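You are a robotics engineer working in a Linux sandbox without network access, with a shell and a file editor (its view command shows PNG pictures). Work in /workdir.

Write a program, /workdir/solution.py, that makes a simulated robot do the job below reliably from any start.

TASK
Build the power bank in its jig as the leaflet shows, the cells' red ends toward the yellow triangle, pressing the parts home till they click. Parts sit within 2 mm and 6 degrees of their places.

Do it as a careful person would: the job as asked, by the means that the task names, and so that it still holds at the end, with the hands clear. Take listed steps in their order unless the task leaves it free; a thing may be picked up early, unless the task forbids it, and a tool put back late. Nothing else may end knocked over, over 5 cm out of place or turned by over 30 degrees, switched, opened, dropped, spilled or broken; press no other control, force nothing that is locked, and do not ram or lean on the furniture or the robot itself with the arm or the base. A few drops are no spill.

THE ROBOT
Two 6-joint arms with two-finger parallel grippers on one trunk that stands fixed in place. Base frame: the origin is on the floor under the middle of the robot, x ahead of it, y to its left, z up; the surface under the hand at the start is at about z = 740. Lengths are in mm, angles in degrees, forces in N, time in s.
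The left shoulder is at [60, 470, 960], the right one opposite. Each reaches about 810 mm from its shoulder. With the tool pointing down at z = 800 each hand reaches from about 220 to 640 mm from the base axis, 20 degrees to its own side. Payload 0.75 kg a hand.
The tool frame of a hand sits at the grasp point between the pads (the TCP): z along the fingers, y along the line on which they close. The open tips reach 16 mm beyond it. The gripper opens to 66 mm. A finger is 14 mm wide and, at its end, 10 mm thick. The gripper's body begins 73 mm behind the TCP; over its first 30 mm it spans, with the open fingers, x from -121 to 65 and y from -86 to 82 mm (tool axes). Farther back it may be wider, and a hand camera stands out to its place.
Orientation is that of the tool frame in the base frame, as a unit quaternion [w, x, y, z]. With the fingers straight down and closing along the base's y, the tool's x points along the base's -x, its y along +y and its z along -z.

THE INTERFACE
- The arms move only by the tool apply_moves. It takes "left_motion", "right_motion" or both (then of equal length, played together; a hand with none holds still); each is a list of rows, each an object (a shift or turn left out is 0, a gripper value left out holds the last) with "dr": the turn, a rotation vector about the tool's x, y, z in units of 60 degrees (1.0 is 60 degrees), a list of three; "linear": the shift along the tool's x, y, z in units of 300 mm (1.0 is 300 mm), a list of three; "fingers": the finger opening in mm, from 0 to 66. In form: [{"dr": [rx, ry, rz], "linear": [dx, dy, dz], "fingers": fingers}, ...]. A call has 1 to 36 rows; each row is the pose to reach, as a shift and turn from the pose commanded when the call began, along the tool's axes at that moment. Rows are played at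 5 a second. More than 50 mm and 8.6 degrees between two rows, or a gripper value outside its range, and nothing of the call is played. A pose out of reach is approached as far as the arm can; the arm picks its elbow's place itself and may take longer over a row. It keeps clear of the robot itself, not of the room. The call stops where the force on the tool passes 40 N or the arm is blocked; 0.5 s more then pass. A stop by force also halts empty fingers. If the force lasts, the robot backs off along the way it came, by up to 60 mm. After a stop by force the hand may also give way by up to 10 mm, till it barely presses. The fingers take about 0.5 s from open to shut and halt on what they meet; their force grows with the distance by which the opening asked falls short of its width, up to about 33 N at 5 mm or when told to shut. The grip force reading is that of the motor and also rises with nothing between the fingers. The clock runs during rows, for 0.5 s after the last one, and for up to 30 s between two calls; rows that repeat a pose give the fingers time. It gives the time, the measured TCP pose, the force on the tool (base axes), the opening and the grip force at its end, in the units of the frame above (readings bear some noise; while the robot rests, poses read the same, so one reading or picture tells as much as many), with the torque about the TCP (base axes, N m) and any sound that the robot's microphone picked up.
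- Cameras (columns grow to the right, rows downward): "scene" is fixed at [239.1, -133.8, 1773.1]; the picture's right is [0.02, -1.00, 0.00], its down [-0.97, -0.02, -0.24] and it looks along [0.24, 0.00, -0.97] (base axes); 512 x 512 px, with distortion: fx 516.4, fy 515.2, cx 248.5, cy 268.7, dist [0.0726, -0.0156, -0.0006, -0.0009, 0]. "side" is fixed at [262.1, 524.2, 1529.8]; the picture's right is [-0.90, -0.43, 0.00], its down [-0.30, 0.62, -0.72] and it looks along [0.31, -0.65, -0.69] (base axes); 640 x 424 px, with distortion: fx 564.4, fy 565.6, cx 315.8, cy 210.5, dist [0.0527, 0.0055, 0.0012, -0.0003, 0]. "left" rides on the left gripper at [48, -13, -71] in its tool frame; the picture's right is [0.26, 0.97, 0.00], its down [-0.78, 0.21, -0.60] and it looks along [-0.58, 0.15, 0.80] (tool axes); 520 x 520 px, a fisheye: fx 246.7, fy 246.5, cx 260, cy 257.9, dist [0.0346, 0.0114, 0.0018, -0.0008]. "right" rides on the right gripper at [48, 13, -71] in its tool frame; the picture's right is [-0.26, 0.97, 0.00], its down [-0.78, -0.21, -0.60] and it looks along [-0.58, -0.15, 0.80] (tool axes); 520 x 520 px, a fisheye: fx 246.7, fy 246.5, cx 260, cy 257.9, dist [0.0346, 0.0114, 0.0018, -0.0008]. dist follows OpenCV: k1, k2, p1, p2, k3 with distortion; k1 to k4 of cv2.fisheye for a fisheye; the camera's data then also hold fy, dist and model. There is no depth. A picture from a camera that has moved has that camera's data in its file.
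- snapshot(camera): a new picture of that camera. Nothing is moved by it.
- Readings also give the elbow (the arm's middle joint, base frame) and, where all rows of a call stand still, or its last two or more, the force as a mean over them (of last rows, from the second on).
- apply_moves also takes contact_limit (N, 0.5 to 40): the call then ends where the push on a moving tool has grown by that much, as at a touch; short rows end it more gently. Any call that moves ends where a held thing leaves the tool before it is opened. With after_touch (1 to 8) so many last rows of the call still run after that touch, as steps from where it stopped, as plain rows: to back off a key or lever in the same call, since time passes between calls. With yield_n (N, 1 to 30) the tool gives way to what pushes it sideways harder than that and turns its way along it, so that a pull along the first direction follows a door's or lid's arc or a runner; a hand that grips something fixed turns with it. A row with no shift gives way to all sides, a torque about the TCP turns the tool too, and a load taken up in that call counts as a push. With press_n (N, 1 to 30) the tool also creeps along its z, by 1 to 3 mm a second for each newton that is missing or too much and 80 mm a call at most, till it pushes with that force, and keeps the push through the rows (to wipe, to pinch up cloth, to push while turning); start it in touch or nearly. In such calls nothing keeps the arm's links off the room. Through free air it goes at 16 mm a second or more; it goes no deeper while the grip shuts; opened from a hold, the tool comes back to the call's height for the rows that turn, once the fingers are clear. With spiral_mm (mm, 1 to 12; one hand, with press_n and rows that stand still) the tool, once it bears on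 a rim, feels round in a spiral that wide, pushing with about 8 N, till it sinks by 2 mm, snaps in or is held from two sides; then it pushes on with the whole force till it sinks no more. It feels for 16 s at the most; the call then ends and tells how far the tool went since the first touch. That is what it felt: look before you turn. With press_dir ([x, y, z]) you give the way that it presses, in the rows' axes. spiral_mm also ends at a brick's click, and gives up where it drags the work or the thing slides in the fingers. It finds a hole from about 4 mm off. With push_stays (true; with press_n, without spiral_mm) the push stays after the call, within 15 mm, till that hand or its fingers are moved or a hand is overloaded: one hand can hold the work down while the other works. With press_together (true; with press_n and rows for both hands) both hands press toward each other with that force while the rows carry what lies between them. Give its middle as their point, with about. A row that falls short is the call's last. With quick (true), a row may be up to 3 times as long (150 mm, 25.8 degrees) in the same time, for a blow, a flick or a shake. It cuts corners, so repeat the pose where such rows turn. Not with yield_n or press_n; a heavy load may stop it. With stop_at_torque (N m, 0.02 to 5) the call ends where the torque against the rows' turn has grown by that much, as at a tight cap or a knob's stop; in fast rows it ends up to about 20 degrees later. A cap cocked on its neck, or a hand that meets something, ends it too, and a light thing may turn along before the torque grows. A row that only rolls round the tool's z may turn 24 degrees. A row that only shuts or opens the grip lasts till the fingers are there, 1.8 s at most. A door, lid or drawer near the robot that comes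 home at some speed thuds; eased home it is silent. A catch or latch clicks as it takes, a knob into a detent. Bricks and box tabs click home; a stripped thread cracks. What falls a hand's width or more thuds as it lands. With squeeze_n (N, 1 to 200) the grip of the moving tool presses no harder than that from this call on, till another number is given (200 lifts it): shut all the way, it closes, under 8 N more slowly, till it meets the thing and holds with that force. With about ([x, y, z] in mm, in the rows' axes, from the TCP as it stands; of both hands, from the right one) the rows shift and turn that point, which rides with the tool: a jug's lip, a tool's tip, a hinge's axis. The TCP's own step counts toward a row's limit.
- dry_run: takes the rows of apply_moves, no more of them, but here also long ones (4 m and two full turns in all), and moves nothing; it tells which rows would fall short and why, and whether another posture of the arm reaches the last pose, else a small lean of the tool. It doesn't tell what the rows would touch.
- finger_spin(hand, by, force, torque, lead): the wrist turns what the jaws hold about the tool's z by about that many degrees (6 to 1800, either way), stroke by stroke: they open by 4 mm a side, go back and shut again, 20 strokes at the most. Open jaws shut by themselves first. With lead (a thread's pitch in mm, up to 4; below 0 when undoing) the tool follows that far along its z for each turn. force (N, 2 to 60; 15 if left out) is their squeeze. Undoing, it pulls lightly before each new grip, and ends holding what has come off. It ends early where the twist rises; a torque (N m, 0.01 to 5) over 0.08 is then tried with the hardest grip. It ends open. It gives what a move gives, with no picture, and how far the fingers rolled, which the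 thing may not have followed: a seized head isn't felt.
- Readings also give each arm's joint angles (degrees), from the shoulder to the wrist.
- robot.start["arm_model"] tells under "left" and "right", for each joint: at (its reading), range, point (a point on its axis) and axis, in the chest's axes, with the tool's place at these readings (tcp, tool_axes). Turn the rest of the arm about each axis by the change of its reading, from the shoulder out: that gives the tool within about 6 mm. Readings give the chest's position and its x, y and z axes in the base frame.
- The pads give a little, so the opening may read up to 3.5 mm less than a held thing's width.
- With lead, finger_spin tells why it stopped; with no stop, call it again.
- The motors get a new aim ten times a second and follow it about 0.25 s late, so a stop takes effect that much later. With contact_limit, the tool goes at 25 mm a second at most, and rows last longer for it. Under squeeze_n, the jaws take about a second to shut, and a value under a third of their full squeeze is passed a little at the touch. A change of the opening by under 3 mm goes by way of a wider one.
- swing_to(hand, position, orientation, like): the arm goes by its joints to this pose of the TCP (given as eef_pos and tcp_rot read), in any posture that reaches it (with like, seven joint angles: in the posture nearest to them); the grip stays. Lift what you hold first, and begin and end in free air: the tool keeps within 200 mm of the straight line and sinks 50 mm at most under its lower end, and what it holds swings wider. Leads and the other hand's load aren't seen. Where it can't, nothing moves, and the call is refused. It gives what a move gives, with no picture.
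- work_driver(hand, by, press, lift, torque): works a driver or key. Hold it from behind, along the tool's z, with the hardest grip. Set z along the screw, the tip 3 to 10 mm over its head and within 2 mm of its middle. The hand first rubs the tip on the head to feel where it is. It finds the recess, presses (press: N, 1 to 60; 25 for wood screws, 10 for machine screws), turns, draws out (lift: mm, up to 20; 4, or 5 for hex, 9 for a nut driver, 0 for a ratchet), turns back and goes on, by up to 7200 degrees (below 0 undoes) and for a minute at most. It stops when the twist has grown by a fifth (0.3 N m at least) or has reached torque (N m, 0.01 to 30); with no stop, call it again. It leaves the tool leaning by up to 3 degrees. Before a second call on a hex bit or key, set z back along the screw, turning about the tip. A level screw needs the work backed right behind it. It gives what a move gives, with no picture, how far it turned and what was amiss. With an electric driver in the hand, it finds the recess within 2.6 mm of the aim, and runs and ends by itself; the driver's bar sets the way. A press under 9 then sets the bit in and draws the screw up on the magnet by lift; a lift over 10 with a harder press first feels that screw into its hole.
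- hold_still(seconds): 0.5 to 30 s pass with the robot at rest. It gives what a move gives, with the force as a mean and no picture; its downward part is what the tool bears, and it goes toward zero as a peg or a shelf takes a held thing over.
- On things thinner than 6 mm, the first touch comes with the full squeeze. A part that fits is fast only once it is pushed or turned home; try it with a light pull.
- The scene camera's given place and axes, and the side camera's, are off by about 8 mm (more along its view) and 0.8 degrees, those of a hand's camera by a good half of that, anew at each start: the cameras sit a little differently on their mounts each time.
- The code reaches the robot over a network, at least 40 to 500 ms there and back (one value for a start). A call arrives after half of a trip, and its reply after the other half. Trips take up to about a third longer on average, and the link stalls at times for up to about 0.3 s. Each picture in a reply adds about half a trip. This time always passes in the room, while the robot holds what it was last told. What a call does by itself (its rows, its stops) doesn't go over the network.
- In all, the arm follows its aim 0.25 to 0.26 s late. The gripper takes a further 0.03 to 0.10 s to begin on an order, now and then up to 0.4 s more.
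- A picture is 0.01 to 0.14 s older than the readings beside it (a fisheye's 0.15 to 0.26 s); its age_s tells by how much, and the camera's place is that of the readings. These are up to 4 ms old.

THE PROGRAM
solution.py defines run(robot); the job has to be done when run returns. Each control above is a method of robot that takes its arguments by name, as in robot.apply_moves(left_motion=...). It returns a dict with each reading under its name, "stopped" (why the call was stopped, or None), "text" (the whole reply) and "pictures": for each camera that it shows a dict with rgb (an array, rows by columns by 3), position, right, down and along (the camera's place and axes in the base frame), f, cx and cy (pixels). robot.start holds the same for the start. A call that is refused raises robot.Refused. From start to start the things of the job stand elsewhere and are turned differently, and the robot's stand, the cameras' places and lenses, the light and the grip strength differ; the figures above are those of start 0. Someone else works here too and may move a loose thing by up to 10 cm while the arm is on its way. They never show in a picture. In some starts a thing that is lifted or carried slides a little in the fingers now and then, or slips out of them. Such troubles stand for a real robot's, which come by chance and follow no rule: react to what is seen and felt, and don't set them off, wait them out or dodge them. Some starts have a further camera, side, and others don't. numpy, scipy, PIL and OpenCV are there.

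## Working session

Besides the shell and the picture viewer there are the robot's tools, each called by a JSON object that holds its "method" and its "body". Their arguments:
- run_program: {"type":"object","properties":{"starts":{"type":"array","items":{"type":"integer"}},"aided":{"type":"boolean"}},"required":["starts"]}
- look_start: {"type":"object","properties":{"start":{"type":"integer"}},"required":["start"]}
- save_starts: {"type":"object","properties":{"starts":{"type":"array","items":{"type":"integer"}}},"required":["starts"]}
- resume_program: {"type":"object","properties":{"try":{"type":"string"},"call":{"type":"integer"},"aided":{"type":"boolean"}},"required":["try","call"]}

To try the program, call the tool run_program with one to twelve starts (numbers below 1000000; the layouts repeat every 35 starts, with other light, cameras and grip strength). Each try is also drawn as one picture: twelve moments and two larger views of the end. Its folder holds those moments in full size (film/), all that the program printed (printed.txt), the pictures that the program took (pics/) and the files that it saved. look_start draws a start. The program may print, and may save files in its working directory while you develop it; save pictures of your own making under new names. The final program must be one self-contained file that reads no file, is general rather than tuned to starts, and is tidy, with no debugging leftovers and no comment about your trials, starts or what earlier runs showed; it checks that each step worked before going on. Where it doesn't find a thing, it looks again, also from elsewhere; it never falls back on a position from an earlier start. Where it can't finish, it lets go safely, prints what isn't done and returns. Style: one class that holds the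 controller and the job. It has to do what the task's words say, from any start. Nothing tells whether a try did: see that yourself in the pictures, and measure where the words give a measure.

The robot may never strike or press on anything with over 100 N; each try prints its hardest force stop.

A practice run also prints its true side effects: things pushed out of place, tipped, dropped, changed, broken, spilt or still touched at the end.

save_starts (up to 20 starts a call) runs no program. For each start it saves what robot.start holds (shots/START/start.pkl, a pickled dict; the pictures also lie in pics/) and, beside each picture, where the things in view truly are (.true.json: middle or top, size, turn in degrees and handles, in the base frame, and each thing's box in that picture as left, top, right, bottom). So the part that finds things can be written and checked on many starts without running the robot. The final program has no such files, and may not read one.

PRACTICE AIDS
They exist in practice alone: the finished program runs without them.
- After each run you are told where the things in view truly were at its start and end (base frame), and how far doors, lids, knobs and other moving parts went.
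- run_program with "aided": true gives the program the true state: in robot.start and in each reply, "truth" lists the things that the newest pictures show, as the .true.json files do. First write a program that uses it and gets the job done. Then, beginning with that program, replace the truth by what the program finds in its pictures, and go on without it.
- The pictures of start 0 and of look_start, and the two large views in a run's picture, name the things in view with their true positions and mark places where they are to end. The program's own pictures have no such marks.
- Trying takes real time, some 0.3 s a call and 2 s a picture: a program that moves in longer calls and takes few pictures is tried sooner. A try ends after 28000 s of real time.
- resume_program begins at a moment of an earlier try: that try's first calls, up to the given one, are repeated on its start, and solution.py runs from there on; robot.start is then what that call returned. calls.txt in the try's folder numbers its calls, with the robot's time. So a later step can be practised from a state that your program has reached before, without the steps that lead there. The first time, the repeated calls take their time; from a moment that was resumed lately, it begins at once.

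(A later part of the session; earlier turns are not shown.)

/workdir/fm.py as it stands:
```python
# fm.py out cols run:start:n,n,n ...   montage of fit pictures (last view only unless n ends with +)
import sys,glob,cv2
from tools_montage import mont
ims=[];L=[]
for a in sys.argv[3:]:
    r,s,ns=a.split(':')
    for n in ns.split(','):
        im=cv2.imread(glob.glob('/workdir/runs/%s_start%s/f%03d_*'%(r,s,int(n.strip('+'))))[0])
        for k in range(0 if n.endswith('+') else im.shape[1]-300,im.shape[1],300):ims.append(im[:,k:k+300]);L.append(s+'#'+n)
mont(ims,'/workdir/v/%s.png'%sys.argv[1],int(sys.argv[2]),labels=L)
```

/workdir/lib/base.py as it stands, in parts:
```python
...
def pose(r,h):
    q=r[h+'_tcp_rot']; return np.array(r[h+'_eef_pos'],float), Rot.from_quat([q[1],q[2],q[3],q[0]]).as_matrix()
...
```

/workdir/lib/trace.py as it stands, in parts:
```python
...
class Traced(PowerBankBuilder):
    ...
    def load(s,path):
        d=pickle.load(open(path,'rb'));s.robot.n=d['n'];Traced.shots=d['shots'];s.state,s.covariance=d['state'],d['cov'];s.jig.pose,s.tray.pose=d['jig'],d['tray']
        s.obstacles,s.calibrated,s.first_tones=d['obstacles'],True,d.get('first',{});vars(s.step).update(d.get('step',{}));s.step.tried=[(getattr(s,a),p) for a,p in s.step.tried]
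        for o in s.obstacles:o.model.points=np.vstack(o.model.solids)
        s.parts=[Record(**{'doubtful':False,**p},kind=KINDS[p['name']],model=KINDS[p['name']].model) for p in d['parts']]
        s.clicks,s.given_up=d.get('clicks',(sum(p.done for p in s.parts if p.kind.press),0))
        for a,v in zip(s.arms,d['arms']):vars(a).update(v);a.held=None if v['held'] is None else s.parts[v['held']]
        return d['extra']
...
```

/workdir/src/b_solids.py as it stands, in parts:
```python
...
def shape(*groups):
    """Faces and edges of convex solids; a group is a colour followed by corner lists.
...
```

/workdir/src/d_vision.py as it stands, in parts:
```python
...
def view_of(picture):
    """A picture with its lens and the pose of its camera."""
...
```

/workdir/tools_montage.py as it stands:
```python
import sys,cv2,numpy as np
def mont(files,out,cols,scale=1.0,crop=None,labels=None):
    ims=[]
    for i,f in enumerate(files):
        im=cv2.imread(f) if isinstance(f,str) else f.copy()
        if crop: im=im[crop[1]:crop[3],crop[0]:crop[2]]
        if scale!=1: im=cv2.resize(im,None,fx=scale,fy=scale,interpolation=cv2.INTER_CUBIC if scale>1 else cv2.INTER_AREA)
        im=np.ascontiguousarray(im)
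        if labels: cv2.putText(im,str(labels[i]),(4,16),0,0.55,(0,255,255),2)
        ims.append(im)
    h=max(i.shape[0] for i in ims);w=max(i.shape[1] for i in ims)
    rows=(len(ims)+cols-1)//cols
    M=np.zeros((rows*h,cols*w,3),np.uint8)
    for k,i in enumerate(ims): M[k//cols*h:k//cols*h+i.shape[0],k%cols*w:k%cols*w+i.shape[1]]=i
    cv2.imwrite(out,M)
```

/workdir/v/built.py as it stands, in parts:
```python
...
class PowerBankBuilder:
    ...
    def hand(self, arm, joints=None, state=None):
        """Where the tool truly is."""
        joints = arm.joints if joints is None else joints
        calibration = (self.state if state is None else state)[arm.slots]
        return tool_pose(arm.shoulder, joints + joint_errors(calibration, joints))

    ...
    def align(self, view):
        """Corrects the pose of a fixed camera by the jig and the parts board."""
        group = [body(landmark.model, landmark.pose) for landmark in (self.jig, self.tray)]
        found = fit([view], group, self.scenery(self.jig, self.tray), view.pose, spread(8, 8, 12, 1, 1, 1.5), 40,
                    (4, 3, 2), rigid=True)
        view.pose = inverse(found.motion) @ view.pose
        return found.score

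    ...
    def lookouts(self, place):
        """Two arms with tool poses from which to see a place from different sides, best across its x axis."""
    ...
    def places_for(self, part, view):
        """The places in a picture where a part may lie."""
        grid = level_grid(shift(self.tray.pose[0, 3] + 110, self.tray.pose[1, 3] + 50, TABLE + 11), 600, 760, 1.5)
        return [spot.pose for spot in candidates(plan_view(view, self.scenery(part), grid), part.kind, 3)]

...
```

```bash
cd /workdir && ./lg 038 11 748 | grep -E 'snap|pop|pressed|MEND|DONE|release|RECOVER|STEP' | cut -c1-140 | head -40; echo; ./lg 038 10 636 | grep -E 'snap|pop|pressed|MEND|DONE|release|RECOVER|STEP|plan' | cut -c1-140 | head -20; ./py - <<'EOF'
import json,glob,collections
R=[json.loads(l) for f in glob.glob('/workdir/runs/029_*/pecks.jsonl') for l in open(f)]
for f in sorted(glob.glob('/workdir/runs/029_*/pecks.jsonl')):
    R=[json.loads(l) for l in open(f)]
    print(f[-20:-12],' '.join('%d:%s%s'%(r['v'],'IN' if r['e'][2]<1.5 and abs(r['e'][4])<1.2 else '%.0f/%.0f'%(r['e'][2],r['e'][4]),'!'+r['heard'] if r['heard'] else '') for r in R if r['part']=='upper shell'))
EOF
```

```text
 749 2113 pressed upper shell 8.8 TRUE(366 200 782 h0 t3)
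 766 2166 pressed upper shell 8.6 TRUE(367 201 782 h0 t3)
 [779] pop, pop
 783 2221 pressed upper shell 2.7 TRUE(368 202 779 h0 t3)
 798 2267 release (368.5 201.7 802.2 h0.7) seat (365.5 199.5 776.1 h0.3) gap 47.4 [-2.8 1.7 -9.6]
 806 2285 MEND 2
 [814] snap
 815 2315 pressed port panel 3.1 clicked TRUE(280 201 771 h0)
 [817] pop, pop
 [820] snap
 [821] pop
 821 2331 pressed torch panel 3.6 clicked TRUE(449 201 771 h0 t1)
 821 2331 RECOVER the button cannot be taken in its seat
 833 2359 pressed button 1.1 TRUE(295 189 777 h-178)
 833 2359 RECOVER the indicator cannot be taken in its seat
 835 2362 RECOVER the port panel cannot be taken in its seat
 837 2365 RECOVER the torch panel cannot be taken in its seat
 849 2390 pressed port panel 2.9 TRUE(279 201 773 h-1 t4)
 860 2417 pressed torch panel 1.7 TRUE(449 201 771 h0)
 860 2417 RECOVER the button cannot be taken in its seat
 872 2443 pressed button 1.0 TRUE(294 189 777 h-178)
 872 2443 RECOVER the indicator cannot be taken in its seat
 874 2446 RECOVER the port panel cannot be taken in its seat
 876 2449 RECOVER the torch panel cannot be taken in its seat
 878 2452 MENDED given_up 3
 [894] snap
 894 2486 release (364.7 200.2 783.3 h0.2) seat (364.7 200.2 776.7 h0.2) gap 47.3 [-1.8 1.4 7.3]
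 897 2491 DONE upper shell TRUE(364 202 782 h0 t4) clicks 7
 897 2491 STEP 11 window cpu 381 mem 227
 917 2542 release (315.9 -31.7 749.6 h3.2 up0.95) seat (296.2 206.3 782.8 h0.3) gap 15.8 [-3.7 -5.8 4.6]
 948 2626 release (295.7 206.7 784.8 h0.0) seat (296.0 206.4 783.5 h-0.0) gap 16.5 [-1.1 0.7 5.7]
 [957] snap, snap
 958 2652 pressed window -0.6 clicked TRUE(295 208 785 h3)
 958 2652 DONE window TRUE(295 208 785 h3) clicks 9
 958 2652 RECOVER None

 637 1855 pressed upper shell 8.2 TRUE(366 101 782 h0 t3)
 642 1868 plan upper shell left w47.8 g0.0 take 0.6 lean 3 gap 63.8 leave 0.6 lean 0 rise 0.0 SEAT 0.1s
 658 1914 RECOVER the upper shell does not go in
 660 1916 plan upper shell left w47.8 g0.0 take - leave 7.7 lean 0 rise 0.0 SEAT 0.7s
 667 1931 RECOVER the upper shell does not go in
 669 1933 plan upper shell left w47.8 g0.0 take - leave 11.7 lean 0 rise 0.0 SEAT 0.4s
 676 1948 release (358.7 103.0 778.8 h0.0) seat (358.9 102.9 776.0 h-0.0) gap 47.3 [0.7 0.5 4.4]
 [689] snap
 690 1985 pressed upper shell 0.8 clicked TRUE(365 100 777 h0)
 690 1985 DONE upper shell TRUE(365 100 777 h0) clicks 10
 690 1985 STEP 11 window cpu 315 mem 221
 690 1985 plan window right w17 g0.0 take 0.0 lean 0 gap 33 leave 0.0 lean 0 rise 0.0 (array([264., -44., 746.]), 0, 'up1.0') 0.9s
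 707 2027 release (263.4 -44.5 747.4 h0.3) seat (289.8 109.6 782.8 h0.0) gap 16.2 [-2.6 -5.3 9.9]
 711 2033 plan window left w17 g0.0 take 0.0 lean 0 gap 33 leave 0.0 lean 0 rise 0.0 SEAT 0.2s
 735 2096 release (289.4 109.9 784.0 h0.3) seat (289.8 109.7 783.7 h0.1) gap 16.2 [-1.3 0.8 4.5]
 [744] snap
 745 2121 pressed window -0.6 clicked TRUE(295 107 784 h0)
 745 2121 DONE window TRUE(295 107 784 h0) clicks 11
 745 2121 RECOVER None
9_start0 2:IN!pop, pop 0:IN 3:5/-0!snap 1:4/-1 2:4/-0 0:IN
9_start1 3:IN 2:IN 1:IN 0:IN 3:5/-0 2:4/-0 1:IN!pop 0:IN
_start10 2:IN!pop 0:IN 1:IN 3:IN 2:IN 0:5/-0 1:IN 3:IN 0:IN
_start12 2:IN!pop 0:5/-0 3:2/-0 1:IN 2:IN 0:IN!snap 0:IN
9_start3 0:IN 1:IN!pop 2:IN 0:IN
_start31 1:2/-0 3:2/-0 0:2/-0 0:3/-0 2:2/-0 0:IN
9_start6 1:IN 2:IN!snap 3:4/-0 0:IN 1:IN 2:IN 3:5/-0 0:IN 1:4/-0 2:IN 3:4/-0 0:4/-0 0:IN
9_start7 
9_start8 2:IN 1:IN 0:4/-0 3:2/-0 2:IN 1:IN 0:5/-0 2:IN
9_start9 2:IN!pop 1:IN!pop 3:2/-0!snap 0:IN 2:IN 1:IN!pop
```

```bash
cd /workdir && ./py fm.py b 4 038:17:100,102,103+,111 038:19:1+,2 ; ./lg 038 19 | tail -12 | cut -c1-200
```

```text
 7 17 overview scene
 7 17 obstacles (372.0 99.0 740.0 h0.1) (387.7 -113.7 740.0 h0.0) [240. -556.]-[544. -344.] [252. -544.]-[532. -356.] [660. -88.]-[845. 329.]
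 22 61 calibrate left 6 [0.06 0.6 -1.1 0.03 1.08 1.93 -0.12 0.04 0.03 1.37 -4.99 0.49 -0.33 0.3 -0.14]
 41 114 calibrate right 6 [-1.24 -0.54 -0.33 3.26 0.26 2.2 0.75 -0.49 0.17 6.71 -0.08 -3.89 0.39 0.73 -0.56]
 44 126 overview scene
 44 126 obstacles (367.3 98.8 740.0 h0.3) (383.4 -115.4 740.0 h0.3) [235. -557.]-[541. -345.] [247. -545.]-[529. -357.] [655. -87.]-[840. 331.]
 45 126 overview scene
 51 145 locate lower shell at [331. -8.] 0.37 m176 (331.4 -3.9 759.5 h0.1) TRUE(328 -7 760 h0) #1 4.4s
 56 160 locate lower shell at [208. -9.] 0.26 m-40 (231.2 -1.8 748.0 h0.2 up-1.00) TRUE(328 -7 760 h0) #2 5.0s
 [60] stopped in row 3 (right hand): the force on the tool passed its limit at 40 N (the readings are from after the stop) (hand on the robot's body) 
 60 174 RECOVER None
 65 179 END cpu 36
```

View /workdir/v/b.png

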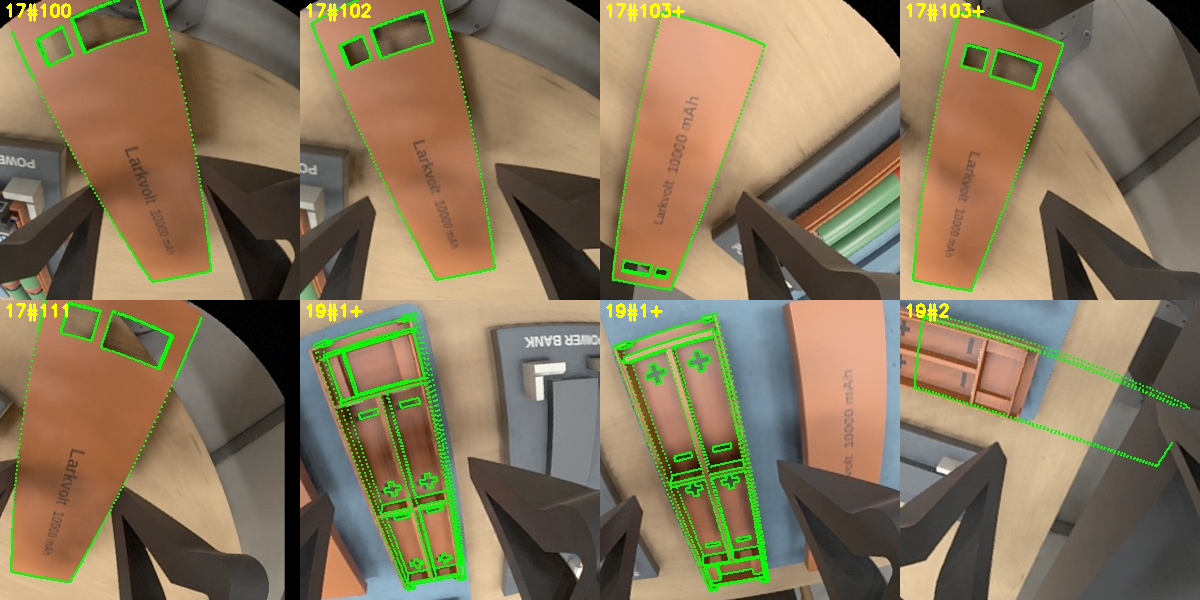

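```bash
cd /workdir && sed -n 55,64p runs/038_start19/calls.txt | cut -c1-260; cat > t21.py <<'EOF'
from lib.rp import *
b,arm,v=ck('038',19,56)
print(arm.name,b.hand(arm).round(2),arm.joints)
import pickle
o=pickle.load(open('/workdir/runs/038_start19/ck_over0045.pkl','rb'))['extra']
view=view_of(o);view.novelty=np.ones(view.rgb.shape[:2],np.float32);b.align(view)
p=b.parts[0];p.pose=None
for pl in b.places_for(p,view):
    print(pl[:3,3],[(l.arm.name,l.pose[:3,3].round(),(l.pose@HAND_ENDS.T)[:3].T.round().tolist()) for l in b.lookouts(pl)])
EOF
./py t21.py; grep -l "robot's body" runs/0[23]*/log.txt
```

```text
55 159.6 s apply_moves
56 159.8 s snapshot
57 168.8 s apply_moves
58 171.3 s apply_moves
59 171.5 s snapshot
60 173.6 s apply_moves
61 174.5 s apply_moves
62 175.4 s swing_to
63 176.4 s apply_moves
64 178.1 s apply_moves
right [[  0.58  -0.81   0.   215.26]
 [ -0.81  -0.58  -0.02 -12.24]
 [  0.01   0.01  -1.   834.44]
 [  0.     0.     0.     1.  ]] [ 72.5   35.02  83.44  -3.64  63.27 -56.47]
[329.5   -3.18 751.  ] [('right', array([344.,  -3., 796.]), [[223.0, -3.0, 869.0], [409.0, -3.0, 858.0]]), ('right', array([314.,  -3., 796.]), [[435.0, -3.0, 869.0], [249.0, -3.0, 858.0]])]
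[194.5   -3.18 751.  ] [('right', array([209.,  -3., 800.]), [[88.0, -3.0, 873.0], [274.0, -3.0, 862.0]]), ('right', array([179.,  -3., 850.]), [[300.0, -3.0, 923.0], [114.0, -3.0, 912.0]])]
[436.    -3.18 751.  ] [('right', array([447., -14., 796.]), [[338.0, 42.0, 867.0], [499.0, -50.0, 859.0]]), ('right', array([419.,  -6., 795.]), [[535.0, -11.0, 875.0], [350.0, -10.0, 853.0]])]
runs/024_start1/log.txt
runs/024_start3/log.txt
runs/038_start19/log.txt
```

View /workdir/start0/pics/000_side.png

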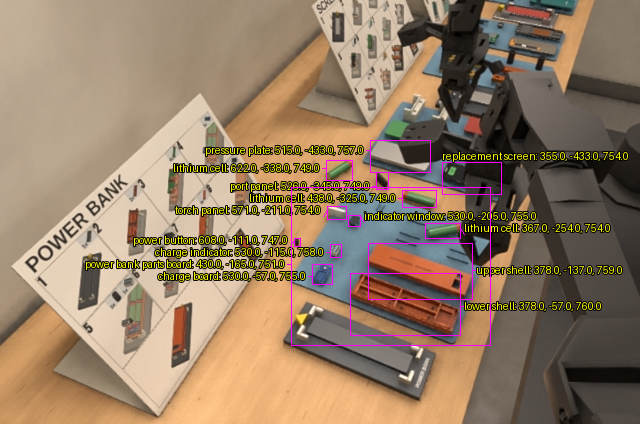

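```bash
cd /workdir && grep -l 'window does not go in' runs/038*/log.txt; s=$(grep -l 'window does not go in' runs/038*/log.txt | head -1 | sed -E 's/.*start([0-9]+).*/\1/'); a=$(grep 'STEP 11' runs/038_start$s/log.txt | awk '{print $1}'); ./lg 038 $s $a | grep -v refit | head -24 | cut -c1-150; echo; for f in $(grep -l 'left the tool' runs/038*/log.txt); do echo $f; grep -B7 'RECOVER.*left the tool' $f | grep -E 'plan|settle|held  |ground|RECOVER|held 0' | cut -c1-140 | sed -E 's/ +/ /g; s/the (left|right) arm was stopped: stopped//'; done
```

```text
runs/038_start6/log.txt
runs/038_start7/log.txt
 817 2187 DONE upper shell TRUE(364 198 782 h0 t13) clicks 8
 817 2187 INJECT flip
 817 2187 STEP 11 window cpu 365 mem 229
 817 2187 plan window right w25 g0.0 take 0.4 lean 8 gap 41 leave 0.4 lean 8 rise 0.0 (array([320., -42., 746.]), 120, 'up1.0') 0.8s
 828 2218 ground -0.26 calls 4
 830 2225 settle 2 [0.83 0.13 0.27]
 833 2229 held 0.76 58 gap 24.3 [-0.55 -0.05 -0.23 -0.08 0.13 0.3] (476.9 -46.4 772.8 h-179.5) TRUE(479 -55 774 h0 t3) #144
 836 2236 held 0.83 65 gap 24.3 [0.1 0.02 0.07 -0.11 -0.38 0.31] (321.9 -40.7 760.7 h119.8) TRUE(323 -47 761 h-61 t2) #145
 838 2241 release (320.0 -41.5 746.6 h120.0) seat (290.5 211.9 782.8 h0.8) gap 24.3 [-5.5 -11.2 6.3]
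 842 2246 plan window left w17 g0.0 take 0.0 lean 0 gap 33 leave 0.0 lean 0 rise 0.0 SEAT 0.1s
 852 2272 ground 0.52 calls 3
 854 2279 settle 2 [0.62 -0.31 0.18]
 857 2283 held 0.69 74 gap 16.4 [-0.72 0.05 -0.16 0.05 -0.52 -0.27] (320.2 -42.1 763.7 h120.8) TRUE(321 -47 763 h-60 t1) #150
 861 2295 held 0.71 75 gap 16.5 [-0.02 0.04 0.15 0.02 -0.53 -0.15] (289.5 212.9 801.9 h1.1) TRUE(294 209 802 h-180 t1) #151
 863 2298 held 0.71 78 gap 16.5 [-1.09 0.18 1.71 0.74 -3.39 -0.42] SLID (291.0 211.5 791.4 h1.4) TRUE(296 206 793 h-180 t1) #152
 863 2298 plan window left w17 g0.0 take - leave 0.3 lean 5 rise 0.0 SEAT 0.3s
 865 2301 held 0.75 71 gap 16.4 [0.01 0.01 -0.02 -0.02 -0.24 0.13] (290.6 212.3 798.7 h0.7) TRUE(296 207 801 h-180 t3) #153
 867 2305 held 0.85 81 gap 16.4 [-0.04 0.02 -0.24 -0.01 -2.17 0.01] (291.1 208.3 789.8 h0.8) TRUE(296 203 792 h-180 t1) #154
 873 2326 settle 6 [1.33 -1.85 2.81]
 875 2331 RECOVER the window does not go in
 877 2333 plan window left w17 g0.0 take - leave 4.1 lean 4 rise 0.0 SEAT 1.2s
 879 2335 held 0.68 78 gap 16.4 [-0.1 0.01 -0.14 -0. -0.76 0.07] (288.8 209.7 801.7 h0.3) TRUE(294 204 804 h179) #155
 881 2338 held 0.89 81 gap 16.4 [0.22 -0.05 -0.04 -0.01 -1.48 0.14] (288.9 207.0 790.2 h0.7) TRUE(294 202 792 h-180 t1) #156
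 887 2360 settle 6 [1.65 -1.71 2.91]

runs/038_start11/log.txt
 443 1298 ground 0.27 calls 3
 445 1306 settle 2 [-0.19 -0.31 1.2 ]
 448 1310 held 0.52 296 gap 39.3 [-0.24 0.12 -0.02 -0.07 0.7 0.22] (479.2 92.9 773.3 h-0.1 up1.00) TRUE(479 93 773 h0 t1) #84
 449 1314 RECOVER  in row 6 (left hand): the held thing left the tool; the commanded pose is now the measu
runs/038_start18/log.txt
 597 1650 ground 0.00 calls 0
 600 1672 settle 3 [-0.18 -0.51 -0.54]
 602 1676 RECOVER  in row 5 (left hand): the held thing left the tool; the commanded pose is now the measu
runs/038_start26/log.txt
 176 618 plan cell left w18 g0.0 take 4.3 lean 16 gap 22 leave 2.1 lean 0 rise 5.2 SEAT 0.8s
 181 638 ground 0.00 calls 0
 184 651 settle 3 [ 0.02 -0.45 -0.52]
 187 656 held 0.69 233 gap 17.0 [ 0.45 0.02 -0.05 0. 0.7 -0.4 ] (348.4 -102.2 772.5 h-145.7 up0.96) TRUE(346 -104 773 h-147 t1) #
 188 660 RECOVER  in row 7 (left hand): the held thing left the tool; the commanded pose is now the measu
 330 1060 plan cell left w18 g0.7 take 0.0 lean 0 gap 34 leave 4.3 lean 8 rise 8.6 SEAT 1.1s
 340 1091 ground 5.11 calls 2
 345 1110 settle 5 [-0.33 -0.53 -0.02]
 347 1114 RECOVER  in row 4 (left hand): the held thing left the tool; the commanded pose is now the measu
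 358 1142 plan cell left w18 g0.7 take 1.6 lean 0 gap 34 leave 4.4 lean 8 rise 8.6 SEAT 1.5s
 369 1181 ground 4.51 calls 2
 372 1192 settle 3 [-0.27 0.35 0.64]
 374 1197 RECOVER  in row 5 (left hand): the held thing left the tool; the commanded pose is now the measu
runs/038_start8/log.txt
 266 754 plan cell right w18 g0.0 take 0.2 lean 5 gap 34 leave 0.0 lean 0 rise 0.0 (array([320., -74., 754.]), 60, 'up1.0') 0.9s
 274 776 settle 2 [ 0.3 -0.24 -0.24]
 276 781 RECOVER  in row 7 (right hand): the held thing left the tool; the commanded pose is now the mea
runs/038_start9/log.txt
 140 471 plan lower shell left w47.8 g0.0 take 0.0 lean 0 gap 63.8 leave 0.0 lean 0 rise 0.0 SEAT 0.1s
 150 514 settle 2 [ 0.05 -0.53 -0.21]
 152 518 RECOVER  in row 7 (left hand): the held thing left the tool; the commanded pose is now the measu
```

```bash
cd /workdir && ./lg 038 26 330 400 | cut -c1-150; grep -h ' ground ' runs/038*/log.txt | awk '{printf "%s ", $4} END{print ""}' | tr ' ' '\n' | sort -n | tr '\n' ' '
```

```text
 330 1060 refit cell 0.79 147 [0.31 -0.65 0.45 0.08 0. 0.23] (323.5 -55.0 754.3 h-89.8) TRUE(322 -57 754 h-90) #51
 330 1060 plan cell left w18 g0.7 take 0.0 lean 0 gap 34 leave 4.3 lean 8 rise 8.6 SEAT 1.1s
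 336 1082 refit cell 0.78 165 [-0.67 -0.9 -0.22 0.02 0. -0.19] (322.8 -55.8 753.6 h-90.0) TRUE(322 -57 754 h-90) #52
 338 1085 refit cell 0.67 367 [0.16 0.25 -0.33 -0.01 -0. 0.11] (322.9 -55.6 753.5 h-89.9) TRUE(322 -57 754 h-90) #53
 340 1091 ground 5.11 calls 2
 340 1091 refit cell 0.41 374 [-1.09 1.15 -0.05 -0.06 -0. 0.02] (321.8 -54.4 758.9 h-89.8) TRUE(322 -57 754 h-90) #54
 345 1110 settle 5 [-0.33 -0.53 -0.02]
 [347] stopped in row 4 (left hand): the held thing left the tool 
 347 1114 RECOVER the left arm was stopped: stopped in row 4 (left hand): the held thing left the tool
 358 1142 locate cell at [323. -55.] 0.74 m129 (323.4 -55.9 753.7 h-89.5) TRUE(322 -57 754 h-90) #55 3.9s
 358 1142 plan cell left w18 g0.7 take 1.6 lean 0 gap 34 leave 4.4 lean 8 rise 8.6 SEAT 1.5s
 365 1172 refit cell 0.79 155 [-0.66 -0.81 -0.16 -0.01 -0. -0.3] (322.8 -56.7 753.7 h-89.8) TRUE(322 -57 754 h-90) #56
 367 1175 refit cell 0.71 354 [0.27 0. -0.65 -0.02 -0.01 -0.01] (323.1 -56.8 753.2 h-89.8) TRUE(322 -57 754 h-90) #57
 369 1181 ground 4.51 calls 2
 369 1181 refit cell 0.50 369 [0.32 -0.31 -0.02 -0. 0. 0.14] (323.4 -57.1 758.4 h-89.6) TRUE(322 -57 754 h-90) #58
 372 1192 settle 3 [-0.27 0.35 0.64]
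 [374] stopped in row 5 (left hand): the held thing left the tool 
 374 1197 RECOVER the left arm was stopped: stopped in row 5 (left hand): the held thing left the tool
 381 1214 overview scene
 387 1232 locate cell at [324. -56.] 0.72 m125 (323.6 -55.8 753.8 h-89.5) TRUE(322 -57 754 h-90) #59 3.4s
 387 1232 plan cell left w18 g0.0 take 3.0 lean 8 gap 27 leave 4.4 lean 8 rise 8.6 SEAT 2.0s
 393 1259 refit cell 0.69 171 [-0.48 -0.33 -0.35 0.05 -0. -0.4] (323.1 -56.1 753.5 h-89.9) TRUE(322 -57 754 h-90) #60
 395 1262 refit cell 0.65 358 [0.25 0.12 -0.3 0.09 -0. 0.16] (323.3 -56.0 753.5 h-89.7) TRUE(322 -57 754 h-90) #61
 399 1273 ground -0.89 calls 4
 399 1273 refit cell 0.66 357 [0.07 -0.09 0.24 -0.08 -0. -0.05] (323.4 -56.1 753.2 h-89.8) TRUE(322 -57 754 h-90) #62
-4.41 -4.00 -3.83 -3.64 -3.22 -3.11 -2.56 -2.32 -2.19 -2.15 -2.08 -1.87 -1.79 -1.51 -1.42 -1.39 -1.30 -1.28 -1.20 -1.15 -1.13 -1.12 -1.03 -1.01 -0.99 -0.95 -0.91 -0.89 -0.83 -0.81 -0.75 -0.67 -0.66 -0.57 -0.53 -0.49 -0.47 -0.43 -0.40 -0.35 -0.32 -0.31 -0.30 -0.29 -0.29 -0.27 -0.26 -0.26 -0.22 -0.22 -0.19 -0.17 -0.16 -0.14 -0.13 -0.12 -0.12 -0.11 -0.08 -0.07 -0.04 -0.03  -0.00 0.00 0.00 0.00 0.00 0.00 0.00 0.00 0.00 0.00 0.00 0.00 0.00 0.00 0.00 0.00 0.00 0.00 0.00 0.00 0.00 0.00 0.00 0.00 0.00 0.00 0.00 0.00 0.00 0.00 0.01 0.02 0.02 0.03 0.07 0.08 0.08 0.11 0.11 0.13 0.16 0.17 0.17 0.17 0.20 0.21 0.21 0.27 0.27 0.27 0.27 0.30 0.34 0.41 0.41 0.42 0.42 0.42 0.43 0.45 0.47 0.50 0.52 0.53 0.56 0.59 0.61 0.62 0.64 0.65 0.66 0.69 0.69 0.71 0.72 0.74 0.77 0.77 0.81 0.82 0.87 0.90 0.95 1.00 1.01 1.02 1.04 1.11 1.11 1.15 1.17 1.17 1.17 1.20 1.25 1.28 1.29 1.38 1.51 1.51 1.53 1.64 1.67 1.80 1.86 2.13 2.52 3.33 4.51 5.11 
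```

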